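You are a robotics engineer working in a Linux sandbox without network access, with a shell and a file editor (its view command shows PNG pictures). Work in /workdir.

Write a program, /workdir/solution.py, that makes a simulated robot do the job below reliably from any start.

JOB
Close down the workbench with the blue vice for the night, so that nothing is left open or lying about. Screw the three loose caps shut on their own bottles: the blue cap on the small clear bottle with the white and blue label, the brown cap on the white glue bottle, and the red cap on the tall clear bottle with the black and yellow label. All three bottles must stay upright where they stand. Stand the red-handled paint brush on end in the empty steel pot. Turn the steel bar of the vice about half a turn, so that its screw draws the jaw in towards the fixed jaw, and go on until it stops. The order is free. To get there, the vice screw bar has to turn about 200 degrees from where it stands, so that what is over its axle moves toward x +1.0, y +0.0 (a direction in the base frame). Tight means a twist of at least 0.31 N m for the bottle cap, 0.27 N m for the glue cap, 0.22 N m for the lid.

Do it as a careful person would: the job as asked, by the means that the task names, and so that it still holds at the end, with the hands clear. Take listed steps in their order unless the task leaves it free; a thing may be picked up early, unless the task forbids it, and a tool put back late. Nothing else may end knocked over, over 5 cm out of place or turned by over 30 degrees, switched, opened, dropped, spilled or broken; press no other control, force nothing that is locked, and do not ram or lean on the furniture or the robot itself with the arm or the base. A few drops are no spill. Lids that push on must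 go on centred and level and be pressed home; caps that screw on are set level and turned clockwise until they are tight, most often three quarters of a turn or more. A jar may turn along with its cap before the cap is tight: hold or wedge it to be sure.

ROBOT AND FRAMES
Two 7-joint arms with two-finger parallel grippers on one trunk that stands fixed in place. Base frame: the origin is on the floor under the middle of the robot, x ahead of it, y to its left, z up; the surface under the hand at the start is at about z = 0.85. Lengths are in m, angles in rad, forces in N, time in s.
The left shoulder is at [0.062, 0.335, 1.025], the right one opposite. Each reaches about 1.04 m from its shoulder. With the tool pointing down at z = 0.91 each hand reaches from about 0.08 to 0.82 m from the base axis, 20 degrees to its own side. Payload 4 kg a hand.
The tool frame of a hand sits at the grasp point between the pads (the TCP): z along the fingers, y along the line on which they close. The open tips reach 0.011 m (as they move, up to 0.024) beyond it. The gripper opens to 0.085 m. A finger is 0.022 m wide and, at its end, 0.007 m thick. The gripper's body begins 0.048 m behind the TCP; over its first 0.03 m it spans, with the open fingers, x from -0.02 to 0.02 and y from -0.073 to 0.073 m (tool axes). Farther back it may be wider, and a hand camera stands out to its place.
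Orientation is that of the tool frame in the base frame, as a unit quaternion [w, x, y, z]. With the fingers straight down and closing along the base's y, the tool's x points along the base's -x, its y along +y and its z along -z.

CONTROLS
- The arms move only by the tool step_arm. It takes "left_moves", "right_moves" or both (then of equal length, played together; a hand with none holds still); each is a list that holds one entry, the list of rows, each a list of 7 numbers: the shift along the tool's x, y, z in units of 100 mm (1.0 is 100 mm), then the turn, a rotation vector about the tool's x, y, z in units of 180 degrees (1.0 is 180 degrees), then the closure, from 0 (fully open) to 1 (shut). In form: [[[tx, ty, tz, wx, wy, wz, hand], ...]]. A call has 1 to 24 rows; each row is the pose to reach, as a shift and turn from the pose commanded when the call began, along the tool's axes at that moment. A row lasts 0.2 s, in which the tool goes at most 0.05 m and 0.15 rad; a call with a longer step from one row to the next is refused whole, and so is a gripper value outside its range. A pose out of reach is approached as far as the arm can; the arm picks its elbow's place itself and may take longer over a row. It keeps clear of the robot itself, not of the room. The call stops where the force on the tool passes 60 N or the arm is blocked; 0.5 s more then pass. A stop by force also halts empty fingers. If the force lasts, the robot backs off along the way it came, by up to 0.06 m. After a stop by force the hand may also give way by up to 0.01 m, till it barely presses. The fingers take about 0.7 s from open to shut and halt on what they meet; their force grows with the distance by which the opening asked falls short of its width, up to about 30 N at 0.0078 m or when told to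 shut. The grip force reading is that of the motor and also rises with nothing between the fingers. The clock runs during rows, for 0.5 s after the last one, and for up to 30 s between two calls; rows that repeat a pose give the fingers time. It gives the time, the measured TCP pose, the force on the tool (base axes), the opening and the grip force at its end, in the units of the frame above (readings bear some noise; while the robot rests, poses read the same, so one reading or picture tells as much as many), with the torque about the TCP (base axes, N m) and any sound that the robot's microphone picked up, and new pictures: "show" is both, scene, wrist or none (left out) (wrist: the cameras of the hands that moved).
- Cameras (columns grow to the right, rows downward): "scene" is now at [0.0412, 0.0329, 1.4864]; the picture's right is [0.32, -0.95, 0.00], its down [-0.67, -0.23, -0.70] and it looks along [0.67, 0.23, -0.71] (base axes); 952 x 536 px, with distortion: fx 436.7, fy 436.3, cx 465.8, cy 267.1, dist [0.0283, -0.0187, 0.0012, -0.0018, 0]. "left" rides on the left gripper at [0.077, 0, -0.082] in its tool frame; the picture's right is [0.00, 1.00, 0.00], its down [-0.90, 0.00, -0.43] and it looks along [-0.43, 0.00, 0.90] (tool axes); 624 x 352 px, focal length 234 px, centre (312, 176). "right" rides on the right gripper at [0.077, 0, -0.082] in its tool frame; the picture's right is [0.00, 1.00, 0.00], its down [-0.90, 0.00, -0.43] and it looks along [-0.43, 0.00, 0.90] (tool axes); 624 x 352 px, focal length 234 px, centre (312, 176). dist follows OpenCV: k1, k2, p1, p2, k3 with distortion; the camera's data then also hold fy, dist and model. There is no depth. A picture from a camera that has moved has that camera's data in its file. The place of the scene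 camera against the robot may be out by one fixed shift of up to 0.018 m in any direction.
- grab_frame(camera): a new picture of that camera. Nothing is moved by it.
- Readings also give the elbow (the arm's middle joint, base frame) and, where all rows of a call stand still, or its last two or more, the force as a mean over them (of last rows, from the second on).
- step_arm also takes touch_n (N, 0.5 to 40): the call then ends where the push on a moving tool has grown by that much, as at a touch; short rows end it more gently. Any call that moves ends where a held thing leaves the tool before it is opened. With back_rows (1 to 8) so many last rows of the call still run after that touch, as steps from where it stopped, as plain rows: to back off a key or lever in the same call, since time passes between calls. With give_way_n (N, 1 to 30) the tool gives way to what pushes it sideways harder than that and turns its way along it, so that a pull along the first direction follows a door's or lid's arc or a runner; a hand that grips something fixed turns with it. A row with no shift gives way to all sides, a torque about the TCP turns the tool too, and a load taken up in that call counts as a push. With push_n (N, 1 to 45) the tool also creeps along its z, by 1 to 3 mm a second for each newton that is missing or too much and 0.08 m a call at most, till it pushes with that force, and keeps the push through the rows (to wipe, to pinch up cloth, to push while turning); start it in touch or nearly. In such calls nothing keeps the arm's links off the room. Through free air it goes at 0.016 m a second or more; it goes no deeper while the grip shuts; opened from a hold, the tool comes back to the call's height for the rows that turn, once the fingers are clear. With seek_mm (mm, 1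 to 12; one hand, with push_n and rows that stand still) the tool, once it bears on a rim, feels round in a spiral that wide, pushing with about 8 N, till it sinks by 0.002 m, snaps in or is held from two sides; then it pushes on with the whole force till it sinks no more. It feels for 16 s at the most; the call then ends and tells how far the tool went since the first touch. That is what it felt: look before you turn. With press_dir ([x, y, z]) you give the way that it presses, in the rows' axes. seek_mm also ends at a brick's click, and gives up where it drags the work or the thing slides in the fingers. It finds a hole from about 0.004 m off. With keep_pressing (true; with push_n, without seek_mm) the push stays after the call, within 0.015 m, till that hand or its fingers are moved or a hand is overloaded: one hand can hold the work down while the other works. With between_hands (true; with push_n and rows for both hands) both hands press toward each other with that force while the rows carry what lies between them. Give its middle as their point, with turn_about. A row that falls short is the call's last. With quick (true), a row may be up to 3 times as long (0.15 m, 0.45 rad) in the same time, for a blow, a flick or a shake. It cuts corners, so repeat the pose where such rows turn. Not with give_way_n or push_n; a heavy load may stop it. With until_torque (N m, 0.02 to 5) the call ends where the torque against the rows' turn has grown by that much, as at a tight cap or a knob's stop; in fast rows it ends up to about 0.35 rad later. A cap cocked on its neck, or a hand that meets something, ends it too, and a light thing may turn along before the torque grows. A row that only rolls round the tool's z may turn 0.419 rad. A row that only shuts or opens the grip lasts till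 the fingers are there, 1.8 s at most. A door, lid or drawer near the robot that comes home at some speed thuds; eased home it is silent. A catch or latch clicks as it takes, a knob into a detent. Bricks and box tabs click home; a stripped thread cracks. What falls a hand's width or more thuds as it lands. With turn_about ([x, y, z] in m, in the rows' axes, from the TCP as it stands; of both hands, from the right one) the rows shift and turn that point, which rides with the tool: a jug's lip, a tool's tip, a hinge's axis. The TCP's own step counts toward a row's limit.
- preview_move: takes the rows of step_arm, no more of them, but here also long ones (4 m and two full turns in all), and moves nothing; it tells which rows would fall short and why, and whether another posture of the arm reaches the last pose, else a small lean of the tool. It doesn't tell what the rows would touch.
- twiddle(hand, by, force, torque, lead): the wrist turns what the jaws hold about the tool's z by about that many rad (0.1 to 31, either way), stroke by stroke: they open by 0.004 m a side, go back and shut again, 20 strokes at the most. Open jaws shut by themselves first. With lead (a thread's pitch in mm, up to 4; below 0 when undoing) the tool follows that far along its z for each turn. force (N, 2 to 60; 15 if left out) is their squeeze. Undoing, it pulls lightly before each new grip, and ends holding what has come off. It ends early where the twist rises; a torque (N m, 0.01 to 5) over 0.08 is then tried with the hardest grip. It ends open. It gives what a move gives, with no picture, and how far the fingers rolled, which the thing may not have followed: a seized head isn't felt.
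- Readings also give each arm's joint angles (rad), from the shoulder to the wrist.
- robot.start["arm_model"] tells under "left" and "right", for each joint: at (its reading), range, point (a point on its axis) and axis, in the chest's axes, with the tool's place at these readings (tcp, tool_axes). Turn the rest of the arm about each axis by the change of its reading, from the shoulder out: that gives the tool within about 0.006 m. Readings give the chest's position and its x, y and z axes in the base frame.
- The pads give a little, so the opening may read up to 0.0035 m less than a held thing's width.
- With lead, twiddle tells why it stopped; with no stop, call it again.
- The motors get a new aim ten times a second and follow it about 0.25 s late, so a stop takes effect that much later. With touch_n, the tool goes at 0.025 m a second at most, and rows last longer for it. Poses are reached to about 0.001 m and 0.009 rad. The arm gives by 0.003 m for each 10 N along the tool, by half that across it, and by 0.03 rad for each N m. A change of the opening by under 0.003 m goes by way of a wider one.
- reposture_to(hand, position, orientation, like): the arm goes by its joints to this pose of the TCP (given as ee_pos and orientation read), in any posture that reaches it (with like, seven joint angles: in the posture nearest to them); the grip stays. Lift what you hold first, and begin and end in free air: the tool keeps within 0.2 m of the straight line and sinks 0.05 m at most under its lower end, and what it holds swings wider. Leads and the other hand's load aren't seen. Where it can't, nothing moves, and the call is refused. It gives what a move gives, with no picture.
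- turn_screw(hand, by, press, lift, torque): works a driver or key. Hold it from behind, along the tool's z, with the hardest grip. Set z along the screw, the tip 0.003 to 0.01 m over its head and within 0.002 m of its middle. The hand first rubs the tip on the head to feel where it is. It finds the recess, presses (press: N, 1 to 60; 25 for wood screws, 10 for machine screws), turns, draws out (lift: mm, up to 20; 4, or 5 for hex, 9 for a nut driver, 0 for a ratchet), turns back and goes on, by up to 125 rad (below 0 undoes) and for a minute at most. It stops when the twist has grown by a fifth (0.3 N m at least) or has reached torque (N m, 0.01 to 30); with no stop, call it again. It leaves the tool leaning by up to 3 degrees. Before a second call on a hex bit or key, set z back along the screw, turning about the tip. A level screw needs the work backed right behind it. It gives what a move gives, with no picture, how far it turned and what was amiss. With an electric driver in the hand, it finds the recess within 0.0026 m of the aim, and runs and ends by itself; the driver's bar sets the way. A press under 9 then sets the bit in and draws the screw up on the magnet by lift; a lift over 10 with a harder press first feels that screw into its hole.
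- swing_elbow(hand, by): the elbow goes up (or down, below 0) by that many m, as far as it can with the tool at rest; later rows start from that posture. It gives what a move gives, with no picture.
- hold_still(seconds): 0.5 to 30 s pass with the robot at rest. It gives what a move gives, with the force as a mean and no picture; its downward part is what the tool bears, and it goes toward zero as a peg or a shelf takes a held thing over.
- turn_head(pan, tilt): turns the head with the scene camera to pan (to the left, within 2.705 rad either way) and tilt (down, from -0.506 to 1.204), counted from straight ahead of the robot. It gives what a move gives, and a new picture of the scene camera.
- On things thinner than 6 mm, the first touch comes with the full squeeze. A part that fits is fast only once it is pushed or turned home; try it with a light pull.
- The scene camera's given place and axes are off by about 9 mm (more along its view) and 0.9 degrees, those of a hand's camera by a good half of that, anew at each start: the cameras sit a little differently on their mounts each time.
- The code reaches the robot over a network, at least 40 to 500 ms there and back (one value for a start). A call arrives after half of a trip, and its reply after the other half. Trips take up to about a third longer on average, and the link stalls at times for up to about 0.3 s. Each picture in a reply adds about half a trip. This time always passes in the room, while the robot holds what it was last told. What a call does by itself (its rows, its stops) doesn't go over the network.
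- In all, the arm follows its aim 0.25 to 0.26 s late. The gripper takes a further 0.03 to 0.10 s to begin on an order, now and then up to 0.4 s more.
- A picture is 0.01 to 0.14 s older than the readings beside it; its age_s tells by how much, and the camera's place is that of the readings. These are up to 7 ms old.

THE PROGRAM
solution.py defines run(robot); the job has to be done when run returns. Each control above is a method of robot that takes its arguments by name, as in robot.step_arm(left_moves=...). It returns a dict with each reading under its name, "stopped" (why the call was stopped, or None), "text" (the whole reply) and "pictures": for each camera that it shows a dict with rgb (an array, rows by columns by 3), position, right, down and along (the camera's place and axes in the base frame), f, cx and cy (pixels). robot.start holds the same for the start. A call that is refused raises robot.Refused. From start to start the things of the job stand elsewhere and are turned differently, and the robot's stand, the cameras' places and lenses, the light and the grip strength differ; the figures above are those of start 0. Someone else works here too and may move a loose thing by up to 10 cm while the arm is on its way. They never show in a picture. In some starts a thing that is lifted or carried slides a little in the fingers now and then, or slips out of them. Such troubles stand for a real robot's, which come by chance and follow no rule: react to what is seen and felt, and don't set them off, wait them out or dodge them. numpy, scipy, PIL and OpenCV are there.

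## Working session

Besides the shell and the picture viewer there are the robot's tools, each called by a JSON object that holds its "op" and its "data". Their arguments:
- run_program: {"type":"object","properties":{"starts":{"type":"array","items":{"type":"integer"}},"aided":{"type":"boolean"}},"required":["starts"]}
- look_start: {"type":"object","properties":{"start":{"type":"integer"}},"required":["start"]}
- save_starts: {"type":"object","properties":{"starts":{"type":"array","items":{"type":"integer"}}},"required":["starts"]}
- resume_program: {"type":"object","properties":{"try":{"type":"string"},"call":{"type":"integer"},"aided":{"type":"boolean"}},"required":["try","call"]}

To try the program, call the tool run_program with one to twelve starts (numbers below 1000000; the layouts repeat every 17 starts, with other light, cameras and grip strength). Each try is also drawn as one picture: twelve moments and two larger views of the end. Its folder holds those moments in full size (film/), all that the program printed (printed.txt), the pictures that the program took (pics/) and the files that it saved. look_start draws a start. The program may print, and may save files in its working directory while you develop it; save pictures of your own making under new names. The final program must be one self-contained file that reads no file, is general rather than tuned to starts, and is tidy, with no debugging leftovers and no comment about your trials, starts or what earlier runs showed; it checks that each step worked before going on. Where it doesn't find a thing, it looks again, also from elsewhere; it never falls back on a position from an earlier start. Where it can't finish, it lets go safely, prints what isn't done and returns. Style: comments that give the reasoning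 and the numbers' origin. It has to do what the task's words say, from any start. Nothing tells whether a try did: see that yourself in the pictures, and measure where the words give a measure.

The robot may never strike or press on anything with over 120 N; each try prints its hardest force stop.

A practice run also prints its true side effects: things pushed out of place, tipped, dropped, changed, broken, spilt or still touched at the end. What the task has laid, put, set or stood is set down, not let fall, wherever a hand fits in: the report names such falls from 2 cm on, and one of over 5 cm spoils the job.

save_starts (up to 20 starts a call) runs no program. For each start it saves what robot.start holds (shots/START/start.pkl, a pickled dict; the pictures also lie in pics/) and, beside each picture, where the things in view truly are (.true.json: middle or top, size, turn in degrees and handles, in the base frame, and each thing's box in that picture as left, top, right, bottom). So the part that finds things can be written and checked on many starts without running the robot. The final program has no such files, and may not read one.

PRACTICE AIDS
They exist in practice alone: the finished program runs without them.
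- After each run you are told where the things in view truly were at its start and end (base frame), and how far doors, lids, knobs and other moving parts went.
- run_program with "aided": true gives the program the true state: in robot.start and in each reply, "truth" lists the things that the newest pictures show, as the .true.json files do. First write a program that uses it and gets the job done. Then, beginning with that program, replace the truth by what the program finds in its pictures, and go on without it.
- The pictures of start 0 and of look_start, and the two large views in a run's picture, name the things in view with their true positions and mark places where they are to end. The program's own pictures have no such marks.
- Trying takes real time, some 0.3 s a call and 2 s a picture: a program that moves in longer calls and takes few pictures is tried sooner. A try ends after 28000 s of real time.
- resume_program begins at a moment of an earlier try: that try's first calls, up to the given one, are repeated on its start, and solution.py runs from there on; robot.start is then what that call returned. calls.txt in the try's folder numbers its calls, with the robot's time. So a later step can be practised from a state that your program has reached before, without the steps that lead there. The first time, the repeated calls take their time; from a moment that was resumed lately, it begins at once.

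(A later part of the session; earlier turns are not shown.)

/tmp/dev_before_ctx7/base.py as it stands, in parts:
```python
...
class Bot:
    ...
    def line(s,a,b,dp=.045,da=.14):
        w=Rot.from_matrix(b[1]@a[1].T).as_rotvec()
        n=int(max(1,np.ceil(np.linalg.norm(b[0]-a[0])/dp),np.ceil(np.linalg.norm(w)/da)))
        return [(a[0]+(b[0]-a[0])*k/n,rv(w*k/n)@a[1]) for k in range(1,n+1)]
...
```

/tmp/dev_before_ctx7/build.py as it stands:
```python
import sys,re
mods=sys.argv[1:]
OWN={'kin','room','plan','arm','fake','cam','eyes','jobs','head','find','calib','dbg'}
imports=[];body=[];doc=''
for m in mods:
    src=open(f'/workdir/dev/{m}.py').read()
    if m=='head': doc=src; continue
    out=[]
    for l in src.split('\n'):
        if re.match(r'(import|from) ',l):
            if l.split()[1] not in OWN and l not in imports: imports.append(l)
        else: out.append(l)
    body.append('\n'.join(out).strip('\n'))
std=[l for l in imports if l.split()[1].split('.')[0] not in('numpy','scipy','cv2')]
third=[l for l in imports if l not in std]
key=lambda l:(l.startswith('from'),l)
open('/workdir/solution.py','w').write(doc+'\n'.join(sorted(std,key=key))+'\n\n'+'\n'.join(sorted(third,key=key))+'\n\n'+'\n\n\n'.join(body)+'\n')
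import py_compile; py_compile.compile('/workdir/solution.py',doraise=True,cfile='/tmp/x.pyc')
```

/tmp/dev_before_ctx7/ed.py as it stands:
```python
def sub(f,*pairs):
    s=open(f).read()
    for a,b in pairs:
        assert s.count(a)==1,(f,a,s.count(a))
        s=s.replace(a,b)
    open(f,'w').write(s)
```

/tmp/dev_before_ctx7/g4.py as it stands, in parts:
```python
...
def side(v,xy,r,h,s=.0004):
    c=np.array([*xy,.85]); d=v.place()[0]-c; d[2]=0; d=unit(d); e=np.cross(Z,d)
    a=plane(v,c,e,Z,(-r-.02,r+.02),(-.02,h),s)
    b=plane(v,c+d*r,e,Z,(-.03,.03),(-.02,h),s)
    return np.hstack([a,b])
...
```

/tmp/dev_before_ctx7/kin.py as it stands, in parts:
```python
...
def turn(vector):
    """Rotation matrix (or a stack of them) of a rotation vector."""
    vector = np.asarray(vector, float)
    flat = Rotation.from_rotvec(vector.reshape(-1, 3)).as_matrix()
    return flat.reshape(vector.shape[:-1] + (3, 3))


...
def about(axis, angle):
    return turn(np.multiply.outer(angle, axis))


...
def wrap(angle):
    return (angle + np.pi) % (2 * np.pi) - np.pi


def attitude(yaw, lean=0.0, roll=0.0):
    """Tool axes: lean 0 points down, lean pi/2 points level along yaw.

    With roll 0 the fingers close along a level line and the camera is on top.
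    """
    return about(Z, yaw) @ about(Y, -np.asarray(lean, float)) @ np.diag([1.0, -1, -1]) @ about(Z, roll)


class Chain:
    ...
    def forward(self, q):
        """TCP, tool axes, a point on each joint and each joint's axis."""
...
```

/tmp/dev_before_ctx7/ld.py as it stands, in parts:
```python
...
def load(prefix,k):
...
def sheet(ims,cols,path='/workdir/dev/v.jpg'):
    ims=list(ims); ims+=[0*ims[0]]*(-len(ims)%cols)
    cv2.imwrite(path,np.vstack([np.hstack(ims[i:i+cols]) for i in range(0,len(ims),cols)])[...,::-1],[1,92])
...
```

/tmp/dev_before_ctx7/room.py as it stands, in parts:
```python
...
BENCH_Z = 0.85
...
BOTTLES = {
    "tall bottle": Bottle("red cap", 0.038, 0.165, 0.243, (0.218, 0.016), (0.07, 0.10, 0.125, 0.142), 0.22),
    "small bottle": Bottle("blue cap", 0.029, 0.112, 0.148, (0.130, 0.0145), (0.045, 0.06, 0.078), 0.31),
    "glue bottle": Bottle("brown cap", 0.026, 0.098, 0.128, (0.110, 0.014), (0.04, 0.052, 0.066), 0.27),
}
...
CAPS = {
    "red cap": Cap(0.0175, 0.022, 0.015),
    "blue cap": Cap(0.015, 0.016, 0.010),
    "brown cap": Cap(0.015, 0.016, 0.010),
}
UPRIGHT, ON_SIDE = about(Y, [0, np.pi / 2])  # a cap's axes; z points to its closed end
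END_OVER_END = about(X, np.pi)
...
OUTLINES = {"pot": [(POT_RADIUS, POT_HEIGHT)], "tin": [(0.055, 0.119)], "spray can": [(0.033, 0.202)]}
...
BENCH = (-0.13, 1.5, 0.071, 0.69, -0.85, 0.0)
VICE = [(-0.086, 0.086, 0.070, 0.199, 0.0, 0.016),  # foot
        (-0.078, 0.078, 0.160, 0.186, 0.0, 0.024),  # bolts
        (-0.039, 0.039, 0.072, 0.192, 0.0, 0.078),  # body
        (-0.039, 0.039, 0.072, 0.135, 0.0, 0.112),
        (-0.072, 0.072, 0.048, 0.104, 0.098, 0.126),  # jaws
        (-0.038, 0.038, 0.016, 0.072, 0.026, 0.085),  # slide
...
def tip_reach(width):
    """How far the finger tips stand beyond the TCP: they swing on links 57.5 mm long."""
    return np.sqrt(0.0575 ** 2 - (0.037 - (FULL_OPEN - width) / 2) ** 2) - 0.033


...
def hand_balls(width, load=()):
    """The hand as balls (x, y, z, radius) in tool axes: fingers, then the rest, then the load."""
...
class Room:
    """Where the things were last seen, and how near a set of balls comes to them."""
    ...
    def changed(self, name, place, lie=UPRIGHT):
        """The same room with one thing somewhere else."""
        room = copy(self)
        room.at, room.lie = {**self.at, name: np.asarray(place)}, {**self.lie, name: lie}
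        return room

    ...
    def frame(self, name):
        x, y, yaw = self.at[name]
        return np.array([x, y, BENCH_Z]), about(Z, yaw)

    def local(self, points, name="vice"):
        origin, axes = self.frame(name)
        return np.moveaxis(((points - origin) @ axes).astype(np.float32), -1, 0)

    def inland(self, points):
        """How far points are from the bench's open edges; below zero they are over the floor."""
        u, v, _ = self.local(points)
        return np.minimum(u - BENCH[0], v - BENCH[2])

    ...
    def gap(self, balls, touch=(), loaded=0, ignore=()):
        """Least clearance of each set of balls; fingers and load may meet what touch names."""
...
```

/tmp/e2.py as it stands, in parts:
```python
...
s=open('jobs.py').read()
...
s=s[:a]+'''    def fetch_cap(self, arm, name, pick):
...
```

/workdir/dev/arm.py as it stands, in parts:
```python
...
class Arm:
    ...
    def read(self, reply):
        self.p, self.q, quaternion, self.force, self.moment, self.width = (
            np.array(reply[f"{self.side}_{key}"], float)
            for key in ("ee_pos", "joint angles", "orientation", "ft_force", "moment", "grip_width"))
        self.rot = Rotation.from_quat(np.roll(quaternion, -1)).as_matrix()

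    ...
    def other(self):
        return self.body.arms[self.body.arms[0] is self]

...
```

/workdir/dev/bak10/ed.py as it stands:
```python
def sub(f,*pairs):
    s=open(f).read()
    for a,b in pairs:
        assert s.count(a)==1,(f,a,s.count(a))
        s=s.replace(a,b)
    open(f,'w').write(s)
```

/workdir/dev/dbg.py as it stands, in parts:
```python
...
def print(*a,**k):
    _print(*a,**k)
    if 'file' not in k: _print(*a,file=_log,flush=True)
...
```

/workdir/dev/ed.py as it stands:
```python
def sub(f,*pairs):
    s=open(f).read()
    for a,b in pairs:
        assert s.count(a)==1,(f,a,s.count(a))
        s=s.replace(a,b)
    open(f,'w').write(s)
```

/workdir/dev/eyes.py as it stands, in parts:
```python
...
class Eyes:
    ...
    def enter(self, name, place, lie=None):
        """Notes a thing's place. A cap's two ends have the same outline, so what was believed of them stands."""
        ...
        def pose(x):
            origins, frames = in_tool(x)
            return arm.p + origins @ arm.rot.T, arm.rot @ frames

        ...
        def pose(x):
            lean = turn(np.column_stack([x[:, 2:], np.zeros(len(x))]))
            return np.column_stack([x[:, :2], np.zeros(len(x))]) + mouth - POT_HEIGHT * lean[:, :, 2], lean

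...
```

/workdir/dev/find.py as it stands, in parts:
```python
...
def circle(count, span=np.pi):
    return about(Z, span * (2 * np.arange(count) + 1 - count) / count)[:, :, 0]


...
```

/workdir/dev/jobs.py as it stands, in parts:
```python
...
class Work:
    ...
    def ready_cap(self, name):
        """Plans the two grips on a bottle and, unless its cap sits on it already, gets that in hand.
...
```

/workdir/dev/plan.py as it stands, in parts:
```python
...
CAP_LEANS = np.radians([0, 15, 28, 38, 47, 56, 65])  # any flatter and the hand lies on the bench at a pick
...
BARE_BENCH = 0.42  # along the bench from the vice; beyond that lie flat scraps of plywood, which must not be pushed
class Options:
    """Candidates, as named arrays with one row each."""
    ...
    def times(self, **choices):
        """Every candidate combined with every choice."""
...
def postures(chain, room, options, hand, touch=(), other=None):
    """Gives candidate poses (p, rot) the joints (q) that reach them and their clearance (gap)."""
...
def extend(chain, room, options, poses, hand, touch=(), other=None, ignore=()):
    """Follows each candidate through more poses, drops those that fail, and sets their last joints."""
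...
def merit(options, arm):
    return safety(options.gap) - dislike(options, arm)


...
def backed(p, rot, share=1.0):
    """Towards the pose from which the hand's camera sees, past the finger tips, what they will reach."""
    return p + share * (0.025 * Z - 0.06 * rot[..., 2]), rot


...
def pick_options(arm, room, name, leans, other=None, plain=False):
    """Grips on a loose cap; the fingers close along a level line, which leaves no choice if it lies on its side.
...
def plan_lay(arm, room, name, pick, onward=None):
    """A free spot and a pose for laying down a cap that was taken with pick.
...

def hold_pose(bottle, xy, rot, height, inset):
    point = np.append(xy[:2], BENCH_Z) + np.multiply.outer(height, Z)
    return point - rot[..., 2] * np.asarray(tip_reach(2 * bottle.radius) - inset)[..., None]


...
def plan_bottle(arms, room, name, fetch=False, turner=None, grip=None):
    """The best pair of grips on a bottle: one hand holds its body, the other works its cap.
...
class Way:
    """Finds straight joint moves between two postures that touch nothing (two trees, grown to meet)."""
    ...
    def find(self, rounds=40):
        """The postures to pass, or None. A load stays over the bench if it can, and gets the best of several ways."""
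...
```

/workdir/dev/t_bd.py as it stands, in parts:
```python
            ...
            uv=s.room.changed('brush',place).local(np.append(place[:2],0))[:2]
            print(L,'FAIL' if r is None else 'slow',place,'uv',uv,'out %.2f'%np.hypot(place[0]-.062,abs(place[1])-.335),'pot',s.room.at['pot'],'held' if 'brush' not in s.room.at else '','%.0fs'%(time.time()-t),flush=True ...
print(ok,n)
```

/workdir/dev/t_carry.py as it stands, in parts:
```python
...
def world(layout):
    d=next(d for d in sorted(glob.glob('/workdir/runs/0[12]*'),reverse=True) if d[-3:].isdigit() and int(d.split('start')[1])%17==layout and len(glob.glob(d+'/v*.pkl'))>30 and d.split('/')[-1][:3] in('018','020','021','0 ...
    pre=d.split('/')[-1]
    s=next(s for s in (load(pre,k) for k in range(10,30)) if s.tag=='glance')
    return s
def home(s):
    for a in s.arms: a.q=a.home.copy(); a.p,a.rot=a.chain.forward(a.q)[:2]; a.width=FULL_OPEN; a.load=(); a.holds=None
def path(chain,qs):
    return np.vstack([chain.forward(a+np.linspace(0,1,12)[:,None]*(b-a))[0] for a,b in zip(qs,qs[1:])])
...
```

```bash
cd /workdir/dev; cat t_carry.py; cat kin.py | sed -n 1,120p; cat build.py; python3 - <<'E'
import json,glob
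print(open('/workdir/runs/049_start232/pics/366_scene.json').read()[:600])
E
```

```text
"""Offline: the brush's carry in each of the 17 layouts."""
from ld import *
import json,sys,time
np.set_printoptions(precision=2,suppress=True,linewidth=170)
def world(layout):
    d=next(d for d in sorted(glob.glob('/workdir/runs/0[12]*'),reverse=True) if d[-3:].isdigit() and int(d.split('start')[1])%17==layout and len(glob.glob(d+'/v*.pkl'))>30 and d.split('/')[-1][:3] in('018','020','021','022','023','028'))
    pre=d.split('/')[-1]
    s=next(s for s in (load(pre,k) for k in range(10,30)) if s.tag=='glance')
    return s
def home(s):
    for a in s.arms: a.q=a.home.copy(); a.p,a.rot=a.chain.forward(a.q)[:2]; a.width=FULL_OPEN; a.load=(); a.holds=None
def path(chain,qs):
    return np.vstack([chain.forward(a+np.linspace(0,1,12)[:,None]*(b-a))[0] for a,b in zip(qs,qs[1:])])
def carries(s,show=True,tag=''):
    """Plans the brush job; gives the carries' paths."""
    room=s.room; out=[]
    for _ in range(2):
        home(s); t=time.time(); plan=plan_brush(s.arms,room)
        if plan is None: return None
        arm,pick=plan.arm,plan.pick; b=room.at.pop('brush')
        tip,along=bristles(*brush_grasp(pick)); arm.q=pick.end; arm.width=.02; arm.load=brush_load(tip,along)
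        st=pot_options(arm,room,tip,along,arm.other.balls); lay=None
        if len(st): goal=safest(arm,room,st)
        else:
            lay=plan_lay_brush(arm,room,pick)
            if lay is None: return None
            goal=lay.pose
        way=Way(arm.chain,room,arm.q,goal.end,arm.hand,arm.other.balls).find()
        if way is None: return None
        qs=np.vstack([arm.q,way]); P=path(arm.chain,qs); out.append(P)
        if show: print(tag,arm.side[0],'brush',b,*(('LAY',lay.place) if lay else ('pot',room.at['pot'])),'grip',pick.grip,'lean',round(np.degrees(pick.lean)),'roll %d gaps %d %d'%(pick.roll,pick.gap*1000,goal.gap*1000),'legs',len(way),'T %.0f'%travel(qs[1:],qs[:-1]).sum(),'len %.2f'%np.linalg.norm(np.diff(P,axis=0),axis=1).sum(),'z %.2f'%(P[:,2].max()-.85),'x %.2f'%P[:,0].max(),'inl %.2f'%room.inland(P).min(),'expo %.2f'%exposure(arm.chain,room,qs[:-1],qs[1:]).sum(),'%.0fs'%(time.time()-t),flush=True)
        if not lay: return out
        room.at['brush']=lay.place
if __name__=='__main__':
  for L in map(int,sys.argv[1:]) if sys.argv[1:] else range(17):
    s=world(L)
    for c in CAPS: s.room.at.pop(c)
    if carries(s,tag=L) is None: print(L,'FAILED')
import numpy as np
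from scipy.spatial.transform import Rotation

X, Y, Z = np.eye(3)


def turn(vector):
    """Rotation matrix (or a stack of them) of a rotation vector."""
    vector = np.asarray(vector, float)
    flat = Rotation.from_rotvec(vector.reshape(-1, 3)).as_matrix()
    return flat.reshape(vector.shape[:-1] + (3, 3))


def rotvec(matrix):
    flat = Rotation.from_matrix(matrix.reshape(-1, 3, 3)).as_rotvec()
    return flat.reshape(matrix.shape[:-2] + (3,))


def about(axis, angle):
    return turn(np.multiply.outer(angle, axis))


def unit(v):
    return v / np.maximum(np.linalg.norm(v, axis=-1, keepdims=True), 1e-12)


def wrap(angle):
    return (angle + np.pi) % (2 * np.pi) - np.pi


def attitude(yaw, lean=0.0, roll=0.0):
    """Tool axes: lean 0 points down, lean pi/2 points level along yaw.

    With roll 0 the fingers close along a level line and the camera is on top.
    """
    return about(Z, yaw) @ about(Y, -np.asarray(lean, float)) @ np.diag([1.0, -1, -1]) @ about(Z, roll)


class Chain:
    """Kinematics of one arm, on stacks of joint vectors."""

    def __init__(self, model, chest, chest_axes):
        axes = np.array(chest_axes, float).T
        self.at = np.array(model["at"])
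        self.limit = np.array(model["range"])
        self.point = np.array(model["point"]) @ axes.T + chest
        self.axis = unit(np.array(model["axis"]) @ axes.T)
        self.tcp = axes @ model["tcp"] + chest
        self.tool = Rotation.from_matrix(axes @ np.array(model["tool_axes"]).T).as_matrix()
        self.skew = np.array([np.cross(np.eye(3), a) for a in self.axis])
        # With all joints at zero the arm stands straight up and its axes are z, y, z, y, z, y, z.
        _, tool, points, along = self.forward(np.zeros(7))
        self.sign = np.sign(along[:, 1] + along[:, 2])
        self.upright = tool
        self.shoulder = np.append(points[0, :2], points[1, 2])
        self.upper, self.fore = np.diff(points[[1, 3, 5], 2])
        self.hand = self.forward(np.zeros(7))[0][2] - points[5, 2]

    def forward(self, q):
        """TCP, tool axes, a point on each joint and each joint's axis."""
        d = (np.asarray(q) - self.at)[..., None, None]
        rot = np.broadcast_to(np.eye(3), d.shape[:-3] + (3, 3))
        shift = np.zeros(d.shape[:-3] + (3,))
        points, axes = [], []
        for i, k in enumerate(self.skew):
            points.append(rot @ self.point[i] + shift)
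            axes.append(rot @ self.axis[i])
            angle = d[..., i, :, :]
            rot = rot @ (np.eye(3) + np.sin(angle) * k + (1 - np.cos(angle)) * (k @ k))
            shift = points[-1] - rot @ self.point[i]
        return rot @ self.tcp + shift, rot @ self.tool, np.stack(points, -2), np.stack(axes, -2)

    def settle(self, q, p, rot, rounds=5):
        """Newton steps from q to the pose; also tells which poses were met."""
        q = np.array(q, float)
        for k in range(rounds + 1):
            tcp, tool, points, axes = self.forward(q)
            spin = 0.5 * np.cross(tool, rot, axis=-2).sum(-1)
            error = np.concatenate([p - tcp, 0.3 * spin], -1)
            if k == rounds:
                break
            jac = np.concatenate([np.cross(axes, tcp[..., None, :] - points), 0.3 * axes], -1)
            gram = np.swapaxes(jac, -1, -2) @ jac + 2e-5 * np.eye(6)
            step = (jac @ np.linalg.solve(gram, error[..., None]))[..., 0]
            step /= np.maximum(1, np.abs(step).max(-1, keepdims=True) / 0.3)
            q = np.clip(q + step, self.limit[:, 0] + 0.02, self.limit[:, 1] - 0.02)
        facing = (tool * rot).sum((-1, -2)) > 2
        return q, (np.linalg.norm(error, axis=-1) < 7e-4) & facing

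    def inverse(self, p, rot, swivel, flip=False):
        """Joints for a pose, with the elbow swung by swivel from the top.

        The arm is nearly a shoulder ball, an elbow and a wrist ball, which has a closed
        form; Newton steps then make up for the small offsets of the real joints.
        """
        swivel = np.asarray(swivel, float)
        reach = p - self.hand * rot[..., 2] - self.shoulder
        a, b = self.upper, self.fore
        length = np.clip(np.linalg.norm(reach, axis=-1), 0.2, a + b - 5e-4)[..., None]
        line = unit(reach)
        up = unit(Z - line * line[..., 2:])
        side = up * np.cos(swivel)[..., None] + np.cross(line, up) * np.sin(swivel)[..., None]
        along = (a * a - b * b + length ** 2) / (2 * length)
        elbow = line * along + side * np.sqrt(np.maximum(a * a - along ** 2, 0))
        q1 = np.arctan2(elbow[..., 1], elbow[..., 0])
        q2 = np.arccos(np.clip(elbow[..., 2] / a, -1, 1))
        # An elbow behind the shoulder is reached by leaning back, not by turning round.
        back = np.abs(wrap(q1 - np.arctan2(line[..., 1], line[..., 0]))) > np.pi / 2
        q1, q2 = wrap(q1 + np.pi * back), np.where(back, -q2, q2)
        frame = about(Z, q1) @ about(Y, q2)
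        fore = np.einsum("...ji,...j->...i", frame, unit(line * length - elbow))
        q3, q4 = np.arctan2(fore[..., 1], fore[..., 0]), np.arccos(np.clip(fore[..., 2], -1, 1))
        frame = frame @ about(Z, q3) @ about(Y, q4)
        wrist = np.swapaxes(frame, -1, -2) @ rot @ self.upright.T
        q5 = np.arctan2(wrist[..., 1, 2], wrist[..., 0, 2])
        q6 = np.arccos(np.clip(wrist[..., 2, 2], -1, 1))
        q7 = np.arctan2(wrist[..., 2, 1], -wrist[..., 2, 0])
        q5, q6, q7 = wrap(q5 + np.pi * flip), np.where(flip, -q6, q6), wrap(q7 + np.pi * flip)
        q = np.stack([q1, q2, q3, q4, q5, q6, q7], -1) * self.sign
        return self.settle(np.clip(q, self.limit[:, 0], self.limit[:, 1]), p, rot)
import sys,re
mods=sys.argv[1:]
OWN={'kin','room','plan','arm','fake','cam','eyes','jobs','head','find','calib','dbg','e9'}
imports=[];body=[];doc=''
for m in mods:
    src=open(f'/workdir/dev/{m}.py').read()
    if m=='head': doc=src; continue
    out=[]
    for l in src.split('\n'):
        if re.match(r'(import|from) ',l):
            if l.split()[1] not in OWN and l not in imports: imports.append(l)
        else: out.append(l)
    body.append('\n'.join(out).strip('\n'))
merged={}
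for l in imports:
    k,_,v=l.partition(' import ') if l.startswith('from') else (l,'','')
    merged.setdefault(k,[]).append(v)
imports=[k+' import '+', '.join(sorted(v)) if k.startswith('from') else k for k,v in merged.items()]
std=[l for l in imports if l.split()[1].split('.')[0] not in('numpy','scipy','cv2')]
third=[l for l in imports if l not in std]
key=lambda l:(l.startswith('from'),l)
open('/workdir/solution.py','w').write(doc+'\n'.join(sorted(std,key=key))+'\n\n'+'\n'.join(sorted(third,key=key))+'\n\n'+'\n\n\n'.join(body)+'\n')
import py_compile; py_compile.compile('/workdir/solution.py',doraise=True,cfile='/tmp/x.pyc')
{"position": [0.0454, 0.0207, 1.4877], "right": [0.2001, -0.9798, 0.0], "down": [-0.6886, -0.1406, -0.7113], "along": [0.697, 0.1423, -0.7028], "f": 374.2, "cx": 465.8, "cy": 267.1, "fy": 373.9, "dist": [0.0283, -0.0187, 0.0012, -0.0018, 0], "model": "radial", "age_s": 0.102}
```

```bash
cd /workdir/dev; cat > t_cd.py <<'E'
"""Cap dropped near its carry: can the job still be planned? t_cd.py PART COUNT -> cd_PART.pkl"""
from t_carry import *
import pickle
from jobs import *
class Fake(Work):
    def __init__(s,w): s.room,s.body,s.arms,s.eyes,s.log=w.room,w.body,w.arms,w.eyes,[]
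    def fetch_cap(s,arm,name,pick):
        s.log.append(f'{arm.side[0]}{"P" if pick.plain else ""}{np.degrees(pick.lean):.0f}/g{pick.gap*1000:.0f}')
        arm.source=Plan(place=s.room.at.pop(name),lie=s.room.lie[name],pose=pick); arm.holds=name
        arm.q=pick.end; arm.p,arm.rot=arm.chain.forward(arm.q)[:2]; arm.width=2*CAPS[name].radius; arm.load=[(0,0,.012,CAPS[name].radius+.003)]
    def lay_cap(s,arm,onward=None):
        name=arm.holds; lay=plan_lay(arm,s.room,name,arm.source.pose,onward) or arm.source
        s.eyes.enter(name,lay.place,lay.lie); home(s)
def carry_path(s,b):
    f=Fake(s); home(s); plan=f.ready_cap(b); arm=plan.turner
    way=Way(arm.chain,s.room,arm.q,plan.turn.end,arm.hand,arm.other.balls).find(100)
    P=path(arm.chain,np.vstack([arm.q,way]))
    return np.vstack([np.linspace(arm.source.pose.p,P[0],8),P,np.linspace(P[-1],plan.turn.p,4)])
def rescue(s,b):
    f=Fake(s); home(s)
    try: f.ready_cap(b); return True,f.log
    except Trouble as e: return False,f.log+[str(e)]
if __name__=='__main__':
  part,count=int(sys.argv[1]),int(sys.argv[2]); res=[]
  for L in range(part,17,2):
    rng=np.random.default_rng(L); s=world(L); s.room.turned={}
    for b in reversed(BOTTLES):
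        n=BOTTLES[b].cap; cap=CAPS[n]; s.room.lie=dict.fromkeys(CAPS,UPRIGHT); P=carry_path(s,b); home(s)
        for k in range(count):
            while True:
                p=P[rng.integers(len(P))]; p=np.append(p[:2]+rng.normal(0,.01+.4*(p[2]-BENCH_Z),2),BENCH_Z+.012)
                g=s.room.gap(np.array([[*p,0.]]),ignore=(n,'bench','clutter','bar'))
                if g>cap.radius*.9: break
            kind=rng.choice(3,p=[.35,.4,.25]); lie=[UPRIGHT,about(Z,rng.uniform(0,6.28))@ON_SIDE,END_OVER_END][kind]
            if s.room.inland(p)<0: ok,log=False,['FLOOR']; t=time.time()
            else:
                s.room.at[n]=p[:2]; s.room.lie[n]=lie; at=dict(s.room.at); t=time.time(); ok,log=rescue(s,b)
            uv=s.room.local(p)[:2]
            res.append(dict(L=L,b=b,at=None if log==['FLOOR'] else at,lie=lie,kind=kind,ok=ok,log=log,g=float(g),t=time.time()-t))
            if not ok: print(L,n[:3],p[:2],'uv',uv,'kind',kind,'g %.3f'%g,'out %.2f'%np.hypot(p[0]-.062,abs(p[1])-.335),*log,'%.0fs'%(time.time()-t),flush=True)
            s.room.at.pop(n,None); home(s)
    pickle.dump(res,open(f'cd_{part}.pkl','wb'))
  print(sum(r['ok'] for r in res),len(res))
E
export OMP_NUM_THREADS=1; (python3 t_cd.py 0 8 > cd0.txt 2>&1 &) ; (python3 t_cd.py 1 8 > cd1.txt 2>&1 &); sleep 420; cat cd0.txt cd1.txt
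```

```text
0 bro [0.24 0.03] uv [-0.14  0.23] kind 2 g 0.062 out 0.35 FLOOR 0s
0 red [0.8  0.35] uv [0.42 0.55] kind 2 g 0.034 out 0.74 the red cap cannot be reached 0s
0 red [0.92 0.36] uv [0.54 0.56] kind 0 g 0.075 out 0.86 the red cap cannot be reached 4s
2 bro [0.2  0.28] uv [-0.18  0.43] kind 0 g 0.048 out 0.15 FLOOR 0s
2 bro [0.22 0.13] uv [-0.16  0.28] kind 0 g 0.102 out 0.26 FLOOR 0s
2 blu [0.49 0.31] uv [0.11 0.46] kind 0 g 0.028 out 0.43 the blue cap cannot be reached 9s
2 red [0.95 0.19] uv [0.57 0.34] kind 2 g 0.082 out 0.90 the red cap cannot be reached 0s
1 blu [0.69 0.28] uv [0.31 0.42] kind 0 g 0.030 out 0.63 the blue cap cannot be reached 6s
1 blu [0.55 0.4 ] uv [0.17 0.55] kind 0 g 0.048 out 0.49 the blue cap cannot be reached 6s
1 red [0.69 0.22] uv [0.32 0.36] kind 1 g 0.022 out 0.64 the red cap cannot be reached 0s
3 bro [0.1  0.31] uv [-0.28  0.46] kind 1 g 0.102 out 0.04 FLOOR 0s
3 red [1.03 0.23] uv [0.65 0.38] kind 1 g 0.048 out 0.97 the red cap cannot be reached 0s
```

```bash
cd /workdir/dev; python3 - <<'E'
import cv2,json,numpy as np
d='/workdir/runs/049_start232/pics/'
import glob
print([f.split('/')[-1] for f in sorted(glob.glob(d+'*.png'))][60:130])
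E
sed -n 195,235p ../runs/049_start232/calls.txt | tr '\n' ';'
```

```text
['246_scene.png', '251_left.png', '252_right.png', '253_scene.png', '254_left.png', '255_right.png', '256_scene.png', '258_left.png', '270_left.png', '271_right.png', '272_scene.png', '275_left.png', '278_left.png', '283_left.png', '284_right.png', '285_scene.png', '287_right.png', '302_left.png', '306_left.png', '314_left.png', '315_right.png', '316_scene.png', '319_left.png', '320_right.png', '321_scene.png', '322_left.png', '323_right.png', '324_scene.png', '336_left.png', '337_right.png', '338_scene.png', '341_left.png', '342_right.png', '343_scene.png', '345_right.png', '354_right.png', '362_right.png', '364_left.png', '365_right.png', '366_scene.png']
195 322.7 s grab_frame;196 322.8 s grab_frame;197 323.0 s grab_frame;198 323.3 s grab_frame;199 323.4 s grab_frame;200 323.6 s grab_frame;201 327.1 s grab_frame;202 327.2 s grab_frame;203 327.4 s grab_frame;204 330.0 s step_arm;205 337.3 s reposture_to;206 337.4 s grab_frame;207 340.8 s step_arm;208 340.9 s grab_frame;209 342.9 s step_arm;210 343.8 s step_arm;211 344.6 s step_arm;212 345.4 s step_arm;213 346.2 s step_arm;214 347.4 s step_arm;215 348.8 s step_arm;216 348.9 s grab_frame;217 349.1 s grab_frame;218 349.2 s grab_frame;219 355.2 s reposture_to;220 357.4 s reposture_to;221 358.6 s step_arm;222 365.3 s reposture_to;223 365.4 s grab_frame;224 365.5 s grab_frame;225 365.7 s grab_frame;226 366.2 s grab_frame;227 366.4 s grab_frame;228 366.5 s grab_frame;229 375.2 s reposture_to;230 375.4 s grab_frame;231 376.7 s step_arm;232 380.1 s step_arm;233 380.9 s step_arm;234 381.8 s step_arm;235 382.6 s step_arm;
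```

```bash
cd /workdir/dev; python3 - <<'E'
import cv2,json,numpy as np
d='/workdir/runs/049_start232/pics/'
im=cv2.imread(d+'366_scene.png'); j=json.load(open(d+'366_scene.json'))
K=np.array([[j['f'],0,j['cx']],[0,j['fy'],j['cy']],[0,0,1]]); R=np.array([j['right'],j['down'],j['along']]); c=np.array(j['position'])
def proj(p): return cv2.projectPoints((np.array([p])-c)@R.T,np.zeros(3),np.zeros(3),K,np.array(j['dist']))[0].ravel()
big=cv2.resize(im[130:290,330:530],None,fx=5,fy=5,interpolation=cv2.INTER_CUBIC)
for p in [(0.823,.203,.93),(0.823,.203,.85),(.812,.335,.85),(.812,.335,1.093),(.601,.279,1.002),(.80,.275,.872),(.78,.275,.872)]:
    x,y=(proj(p)-(330,130)+.5)*5; cv2.drawMarker(big,(int(x),int(y)),(0,255,0),0,14,1)
cv2.imwrite('v.jpg',big)
E
cat cd0.txt cd1.txt
```

```text
0 bro [0.24 0.03] uv [-0.14  0.23] kind 2 g 0.062 out 0.35 FLOOR 0s
0 red [0.8  0.35] uv [0.42 0.55] kind 2 g 0.034 out 0.74 the red cap cannot be reached 0s
0 red [0.92 0.36] uv [0.54 0.56] kind 0 g 0.075 out 0.86 the red cap cannot be reached 4s
2 bro [0.2  0.28] uv [-0.18  0.43] kind 0 g 0.048 out 0.15 FLOOR 0s
2 bro [0.22 0.13] uv [-0.16  0.28] kind 0 g 0.102 out 0.26 FLOOR 0s
2 blu [0.49 0.31] uv [0.11 0.46] kind 0 g 0.028 out 0.43 the blue cap cannot be reached 9s
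2 red [0.95 0.19] uv [0.57 0.34] kind 2 g 0.082 out 0.90 the red cap cannot be reached 0s
4 bro [0.23 0.24] uv [-0.15  0.39] kind 0 g 0.094 out 0.19 FLOOR 0s
4 blu [0.8  0.41] uv [0.42 0.55] kind 1 g 0.026 out 0.74 the blue cap cannot be reached 0s
1 blu [0.69 0.28] uv [0.31 0.42] kind 0 g 0.030 out 0.63 the blue cap cannot be reached 6s
1 blu [0.55 0.4 ] uv [0.17 0.55] kind 0 g 0.048 out 0.49 the blue cap cannot be reached 6s
1 red [0.69 0.22] uv [0.32 0.36] kind 1 g 0.022 out 0.64 the red cap cannot be reached 0s
3 bro [0.1  0.31] uv [-0.28  0.46] kind 1 g 0.102 out 0.04 FLOOR 0s
3 red [1.03 0.23] uv [0.65 0.38] kind 1 g 0.048 out 0.97 the red cap cannot be reached 0s
```

View /workdir/dev/v.jpg

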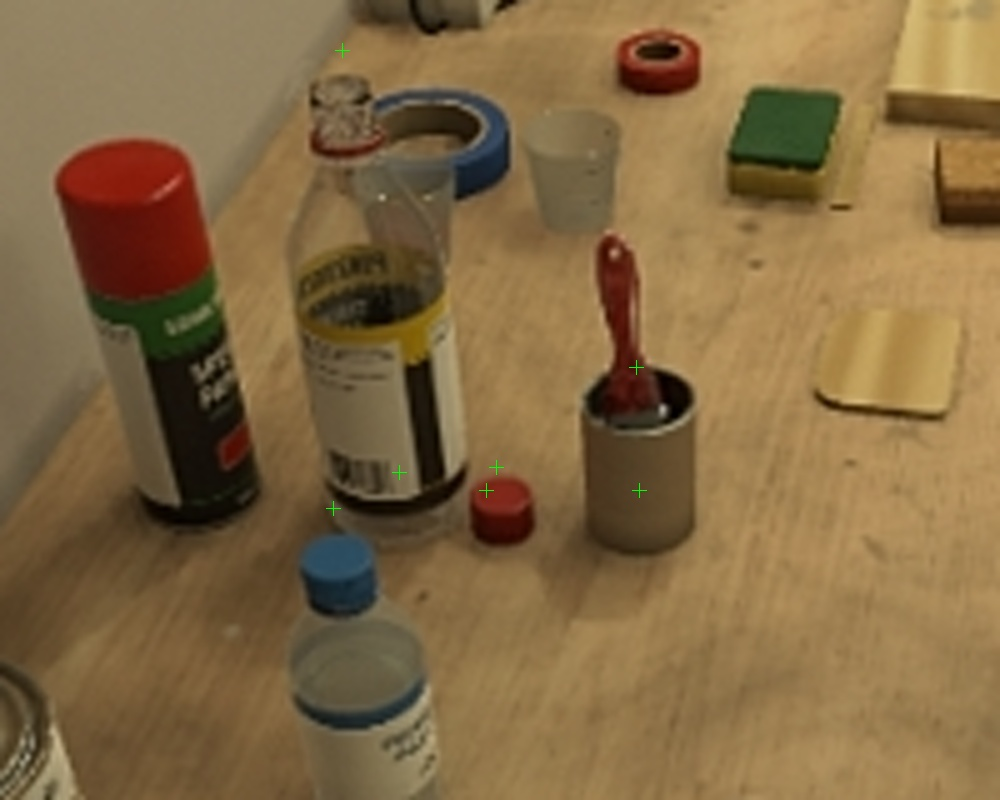

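```bash
cd /workdir/dev; cat > t_232.py <<'E'
from t_cd import *
s=world(11); s.room.turned={}
for c in ('blue cap','brown cap'): s.room.at.pop(c)
print(s.room.at)
n='red cap'; s.room.at[n]=np.array([.80,.272]); home(s)
for a in s.arms:
    p=pick_options(a,s.room,n,CAP_LEANS,a.other.parked); print(a.side,len(p),sorted({(round(np.degrees(wrap(y))),round(np.degrees(l)),int(r),int(g*1000)) for y,l,r,g in zip(p.yaw,p.lean,p.roll,p.gap)}))
b=plan_bottle(s.arms,s.room,'tall bottle'); print(b and (b.turner.side,np.degrees(b.turn.lean),b.gap))
print(rescue(s,'tall bottle'))
E
OMP_NUM_THREADS=1 python3 t_232.py
```

```text
{'vice': array([ 0.43, -0.15,  0.  ]), 'spray can': array([0.8 , 0.44]), 'tin': array([0.5 , 0.43]), 'tall bottle': array([0.81, 0.33]), 'small bottle': array([0.6 , 0.28]), 'glue bottle': array([0.47, 0.17]), 'pot': array([0.82, 0.2 ]), 'brush': array([ 0.59,  0.03, -0.23]), 'red cap': array([0.74, 0.16])}
left 0 []
right 0 []
('left', np.float64(38.0), np.float32(0.0379714))
(False, ['the red cap cannot be reached'])
```

```bash
cd /workdir/dev; sleep 560; cat cd0.txt cd1.txt
```

```text
0 bro [0.24 0.03] uv [-0.14  0.23] kind 2 g 0.062 out 0.35 FLOOR 0s
0 red [0.8  0.35] uv [0.42 0.55] kind 2 g 0.034 out 0.74 the red cap cannot be reached 0s
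0 red [0.92 0.36] uv [0.54 0.56] kind 0 g 0.075 out 0.86 the red cap cannot be reached 4s
2 bro [0.2  0.28] uv [-0.18  0.43] kind 0 g 0.048 out 0.15 FLOOR 0s
2 bro [0.22 0.13] uv [-0.16  0.28] kind 0 g 0.102 out 0.26 FLOOR 0s
2 blu [0.49 0.31] uv [0.11 0.46] kind 0 g 0.028 out 0.43 the blue cap cannot be reached 9s
2 red [0.95 0.19] uv [0.57 0.34] kind 2 g 0.082 out 0.90 the red cap cannot be reached 0s
4 bro [0.23 0.24] uv [-0.15  0.39] kind 0 g 0.094 out 0.19 FLOOR 0s
4 blu [0.8  0.41] uv [0.42 0.55] kind 1 g 0.026 out 0.74 the blue cap cannot be reached 0s
4 red [0.85 0.49] uv [0.47 0.64] kind 0 g 0.055 out 0.80 the red cap cannot be reached 4s
4 red [0.75 0.18] uv [0.37 0.33] kind 1 g 0.027 out 0.71 the red cap cannot be reached 0s
6 bro [0.42 0.28] uv [0.04 0.38] kind 0 g 0.020 out 0.37 the brown cap cannot be reached 9s
6 blu [0.54 0.37] uv [0.16 0.47] kind 1 g 0.031 out 0.48 the blue cap cannot be reached 0s
6 red [0.78 0.45] uv [0.4  0.55] kind 0 g 0.021 out 0.73 the red cap cannot be reached 6s
6 red [0.74 0.38] uv [0.36 0.48] kind 2 g 0.020 out 0.68 the red cap cannot be reached 0s
8 bro [0.37 0.2 ] uv [-0.16  0.25] kind 0 g 0.025 out 0.34 FLOOR 0s
8 red [0.79 0.35] uv [0.03 0.65] kind 1 g 0.035 out 0.73 the red cap cannot be reached 0s
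10 bro [0.35 0.56] uv [-0.03  0.66] kind 2 g 0.034 out 0.36 the brown cap cannot be reached 0s
10 bro [0.44 0.56] uv [0.06 0.66] kind 0 g 0.028 out 0.44 the brown cap cannot be reached 5s
10 blu [0.59 0.39] uv [0.21 0.49] kind 1 g 0.021 out 0.54 the blue cap cannot be reached 0s
10 blu [0.58 0.39] uv [0.2  0.49] kind 2 g 0.028 out 0.52 the blue cap cannot be reached 0s
12 blu [0.54 0.51] uv [0.16 0.66] kind 1 g 0.032 out 0.51 the blue cap cannot be reached 0s
1 blu [0.69 0.28] uv [0.31 0.42] kind 0 g 0.030 out 0.63 the blue cap cannot be reached 6s
1 blu [0.55 0.4 ] uv [0.17 0.55] kind 0 g 0.048 out 0.49 the blue cap cannot be reached 6s
1 red [0.69 0.22] uv [0.32 0.36] kind 1 g 0.022 out 0.64 the red cap cannot be reached 0s
3 bro [0.1  0.31] uv [-0.28  0.46] kind 1 g 0.102 out 0.04 FLOOR 0s
3 red [1.03 0.23] uv [0.65 0.38] kind 1 g 0.048 out 0.97 the red cap cannot be reached 0s
7 blu [0.56 0.22] uv [0.18 0.36] kind 1 g 0.014 out 0.51 the blue cap cannot be reached 0s
9 blu [0.68 0.2 ] uv [0.3 0.4] kind 2 g 0.026 out 0.63 the blue cap cannot be reached 0s
9 blu [0.63 0.36] uv [0.25 0.55] kind 1 g 0.028 out 0.57 the blue cap cannot be reached 0s
/workdir/dev/plan.py:198: RuntimeWarning: invalid value encountered in arccos
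  best = 0.0 if plain else max(np.arccos(room.lie[name][2, 2]) - np.pi / 4, 0.0)
13 bro [-0.02  0.38] uv [-0.4   0.48] kind 0 g 0.102 out 0.09 FLOOR 0s
13 bro [0.1  0.44] uv [-0.28  0.54] kind 2 g 0.102 out 0.12 FLOOR 0s
13 bro [0.2  0.38] uv [-0.18  0.48] kind 0 g 0.102 out 0.14 FLOOR 0s
13 red [0.65 0.44] uv [0.27 0.54] kind 1 g 0.054 out 0.60 the red cap cannot be reached 0s
15 bro [0.38 0.06] uv [-0.    0.21] kind 0 g 0.014 out 0.42 the brown cap cannot be reached 9s
```

```bash
cd /workdir/dev; python3 - <<'E'
from ed import sub
sub('plan.py',("max(np.arccos(room.lie[name][2, 2]) - np.pi / 4, 0.0)","max(np.arccos(np.clip(room.lie[name][2, 2], -1, 1)) - np.pi / 4, 0.0)"),
('''def hold_pose(bottle''','''def nudge_pose(room, name, options):
    """TCP position that sets the shut finger tips (22 by 14 mm) behind a cap, 2.5 mm clear of the bench.

    Where the fingers slant across the cap's way they go a little past its middle, so that their flat meets it.
    """
    rot, (ahead, aside, _) = options.rot, np.moveaxis(about(Z, options.yaw), -1, 0)
    low = 0.0025 + np.abs(rot[..., 2, :2]) @ (0.011, 0.007)
    past = 0.009 * (rot[..., 2] * aside).sum(-1)
    tips = low[..., None] * Z + past[..., None] * aside - (CAPS[name].radius + options.back)[..., None] * ahead
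    return np.append(room.at[name], BENCH_Z) + tips - tip_reach(0.0) * rot[..., 2]


def plan_nudge(arms, room, name):
    """How to push a cap with the shut finger tips out of a place that no grip fits, to where one does."""
    cap, hand, found = CAPS[name], hand_balls(0.0), []
    yaws, lengths = np.arange(24) * np.pi / 12, np.arange(17) * 0.01
    track = np.append(room.at[name], BENCH_Z + 0.01) + lengths[:, None] * about(Z, yaws)[:, None, :, 0]
    gaps = room.gap(np.insert(track, 3, cap.radius, -1)[:, :, None], ignore=(name, "bench", "clutter"))
    # It may touch something as it lies, but must not be pushed any further against it, nor to the bench's edge.
    clear = (gaps > min(gaps[0, 0] - 0.001, 0.003)) & (room.inland(track) > min(room.inland(track[0, 0]) - 0.001, 0.06))
    clear &= room.local(track)[0] < max(room.local(track[0, 0])[0] + 0.001, BARE_BENCH)
    clear = np.minimum.accumulate(clear, 1)
    for arm in arms:
        # One flat of the tips faces the way, or the cap would slide off them.
        options = Options().times(track=np.flatnonzero(clear[:, 3]), lean=np.radians(np.arange(-45, 61, 15)),
                                  slant=np.radians(np.arange(-60, 61, 15)), roll=np.arange(4) * np.pi / 2,
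                                  back=(0.016, 0.022, 0.03, 0.04))
        options.yaw = yaws[options.track]
        options.rot = attitude(options.yaw, options.lean) @ about(X, options.slant) @ about(Z, options.roll)
        options.p = nudge_pose(room, name, options)
        options = postures(arm.chain, room, options, hand, ("bench",), arm.other.parked)
        options = options[np.argsort(-merit(options, arm))[:4000]]
        way = [backed(options.p, options.rot, share) for share in (0.2, 0.45, 0.7, 1.0)]
        options = extend(arm.chain, room, options, way, hand, ("bench",), arm.other.parked)
        options.over = options.end
        for k in range(2, len(lengths), 2):
            options = options[clear[options.track, k]]
            options.shift = (options.back - 0.009 + lengths[k])[:, None] * about(Z, options.yaw)[..., 0]
            way = [backed(options.p + options.shift, options.rot, share) for share in (0.0, 0.5)]
            options = extend(arm.chain, room, options, way, hand, ("bench",), arm.other.parked, (name,))
            worth = merit(options, arm) - 0.5 * np.abs(options.lean - 0.2) - 10 * options.back
            worth += 15 * np.minimum(gaps[options.track, k], 0.08) - 3 * lengths[k]
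            for j in np.unique(options.track):
                best = np.where(options.track == j, worth, -np.inf).argmax()
                found.append(Plan(worth=worth[best], arm=arm, pose=options[best], place=track[j, k, :2]))
    for plan in sorted(found, key=lambda plan: -plan.worth)[:20]:
        after = room.changed(name, plan.place, room.lie[name])
        if any((pick_options(arm, after, name, CAP_LEANS, arm.other.parked, True).gap > 0.008).any() for arm in arms):
            return plan
    return None


def hold_pose(bottle'''))
E
cat > t_n.py <<'E'
from t_cd import *
res=[r for k in (0,1) for r in pickle.load(open(f'cd_{k}.pkl','rb'))]
print(sum(r['ok'] for r in res),len(res),'floor',sum(r['at'] is None for r in res))
bad=[r for r in res if not r['ok'] and r['at']]
s=world(11); at=dict(s.room.at); at.pop('blue cap'); at.pop('brown cap'); at['red cap']=np.array([.8,.272])
bad.insert(0,dict(L=11,b='tall bottle',at=at,lie=UPRIGHT,kind=0))
dg=lambda a:int(round(np.degrees(wrap(a))))
for i,r in list(enumerate(bad))[int(sys.argv[1])::int(sys.argv[2])]:
    s=world(r['L']); n=BOTTLES[r['b']].cap; s.room.at=dict(r['at']); s.room.lie=dict.fromkeys(CAPS,UPRIGHT); s.room.lie[n]=r['lie']; home(s); t=time.time()
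    p=plan_nudge(s.arms,s.room,n); t=time.time()-t; out='NONE'
    if p:
        o=p.pose; out=f'{p.arm.side[0]} yaw {dg(o.yaw)} lean {dg(o.lean)} slant {dg(o.slant)} roll {dg(o.roll)} back {o.back} gap {o.gap*1000:.0f} -> {p.place}'
        s.room.at[n]=p.place; out+=str(rescue(s,r['b']))
    print(i,r['L'],n[:3],r['at'][n],'kind',r['kind'],out,'%.0fs'%t,flush=True)
E
tail -3 cd0.txt cd1.txt; pgrep -f t_cd
```

```text
10098
10100tail: option used in invalid context -- 3
```

```bash
cd /workdir/dev; while pgrep -f t_cd.py >/dev/null; do sleep 5; done; tail -n 4 cd0.txt; tail -n 3 cd1.txt; export OMP_NUM_THREADS=1; (timeout 400 python3 t_n.py 0 2 > n0.txt 2>&1 &) ; timeout 400 python3 t_n.py 1 2 > n1.txt 2>&1; sleep 20; cat n0.txt n1.txt
```

```text
14 bro [0.74 0.26] uv [0.36 0.4 ] kind 1 g 0.019 out 0.68 the brown cap cannot be reached 0s
16 blu [0.67 0.25] uv [0.29 0.45] kind 2 g 0.022 out 0.61 the blue cap cannot be reached 0s
16 blu [0.74 0.05] uv [0.36 0.25] kind 1 g 0.025 out 0.73 the blue cap cannot be reached 0s
190 216
15 bro [0.38 0.06] uv [-0.    0.21] kind 0 g 0.014 out 0.42 the brown cap cannot be reached 9s
15 bro [0.16 0.15] uv [-0.22  0.3 ] kind 2 g 0.102 out 0.21 FLOOR 0s
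178 192
368 408 floor 10
0 11 red [0.8  0.27] kind 0 NONE 2s
2 0 red [0.92 0.36] kind 0 NONE 0s
4 2 red [0.95 0.19] kind 2 NONE 0s
6 4 red [0.85 0.49] kind 0 NONE 0s
8 6 bro [0.42 0.28] kind 0 l yaw 165 lean -30 slant 30 roll -90 back 0.022 gap 7 -> [0.33 0.31](True, ['l28/g42']) 3s
10 6 red [0.78 0.45] kind 0 NONE 0s
12 8 red [0.79 0.35] kind 1 NONE 1s
14 10 bro [0.44 0.56] kind 0 NONE 0s
16 10 blu [0.58 0.39] kind 2 NONE 6s
18 14 bro [0.78 0.31] kind 1 NONE 1s
20 16 blu [0.67 0.25] kind 2 NONE 3s
22 1 blu [0.69 0.28] kind 0 NONE 1s
24 1 red [0.69 0.22] kind 1 r yaw 60 lean 45 slant 15 roll 90 back 0.022 gap 10 -> [0.72 0.27](True, ['lP0/g12', 'r65/g30', 'l47/g29']) 4s
26 7 blu [0.56 0.22] kind 1 r yaw 105 lean 45 slant 0 roll 0 back 0.016 gap 5 -> [0.55 0.23](True, ['lP28/g13', 'r65/g26', 'l15/g40']) 2s
28 9 blu [0.63 0.36] kind 1 NONE 1s
30 15 bro [0.38 0.06] kind 0 NONE 0s
368 408 floor 10
1 0 red [0.8  0.35] kind 2 NONE 0s
3 2 blu [0.49 0.31] kind 0 r yaw 15 lean 45 slant 0 roll 90 back 0.016 gap 7 -> [0.53 0.32](True, ['l15/g14']) 3s
5 4 blu [0.8  0.41] kind 1 NONE 0s
7 4 red [0.75 0.18] kind 1 r yaw 45 lean 45 slant 15 roll 90 back 0.022 gap 13 -> [0.79 0.22](True, ['lP15/g10', 'r47/g32', 'l38/g38']) 5s
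9 6 blu [0.54 0.37] kind 1 NONE 1s
11 6 red [0.74 0.38] kind 2 NONE 0s
13 10 bro [0.35 0.56] kind 2 NONE 0s
15 10 blu [0.59 0.39] kind 1 NONE 4s
17 12 blu [0.54 0.51] kind 1 NONE 0s
19 14 bro [0.74 0.26] kind 1 NONE 0s
21 16 blu [0.74 0.05] kind 1 NONE 1s
23 1 blu [0.55 0.4 ] kind 0 NONE 3s
25 3 red [1.03 0.23] kind 1 NONE 0s
27 9 blu [0.68 0.2 ] kind 2 NONE 3s
29 13 red [0.65 0.44] kind 1 NONE 1s
```

```bash
cd /workdir/dev; cat > t_n2.py <<'E'
from t_cd import *
res=[r for k in (0,1) for r in pickle.load(open(f'cd_{k}.pkl','rb'))]
bad=[r for r in res if not r['ok'] and r['at']]
s=world(11); at=dict(s.room.at); at.pop('blue cap'); at.pop('brown cap'); at['red cap']=np.array([.8,.272])
bad.insert(0,dict(L=11,b='tall bottle',at=at,lie=UPRIGHT,kind=0))
ims=[]
for i,r in enumerate(bad):
    im=np.full((300,300,3),255,np.uint8); n=BOTTLES[r['b']].cap; c=r['at'][n]; S=600
    px=lambda p:(int(150-(p[1]-c[1])*S),int(150-(p[0]-c[0])*S))
    room=Room(); room.at=r['at']; o,A=room.frame('vice')
    for b in [BENCH]+VICE[:1]+VICE[4:5]: cv2.polylines(im,[np.array([px(o+A@(u,v,0)) for u,v in ((b[0],b[2]),(b[1],b[2]),(b[1],b[3]),(b[0],b[3]))])],True,(120,120,120))
    for m,p in r['at'].items():
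        if m in OUTLINES:
            cv2.circle(im,px(p),int(OUTLINES[m][0][0]*S),(255,0,0) if m==n else (0,0,0),-1 if m==n else 1); cv2.putText(im,m[:3] if m!=n else '',px(p+(0,.018)),0,.4,(0,0,200))
    if 'brush' in r['at']:
        p=r['at']['brush']; d=.077*np.array([np.cos(p[2]),np.sin(p[2])]); cv2.line(im,px(p[:2]-d),px(p[:2]+d),(0,150,0),4)
    cv2.putText(im,f"{i} L{r['L']} k{r['kind']} {c.round(2)}",(3,14),0,.45,(0,0,0)); cv2.rectangle(im,(0,0),(299,299),(0,0,0)); ims.append(cv2.resize(im,(250,250),interpolation=cv2.INTER_AREA))
sheet(ims,7)
E
python3 t_n2.py
```

```text
(no output)
```

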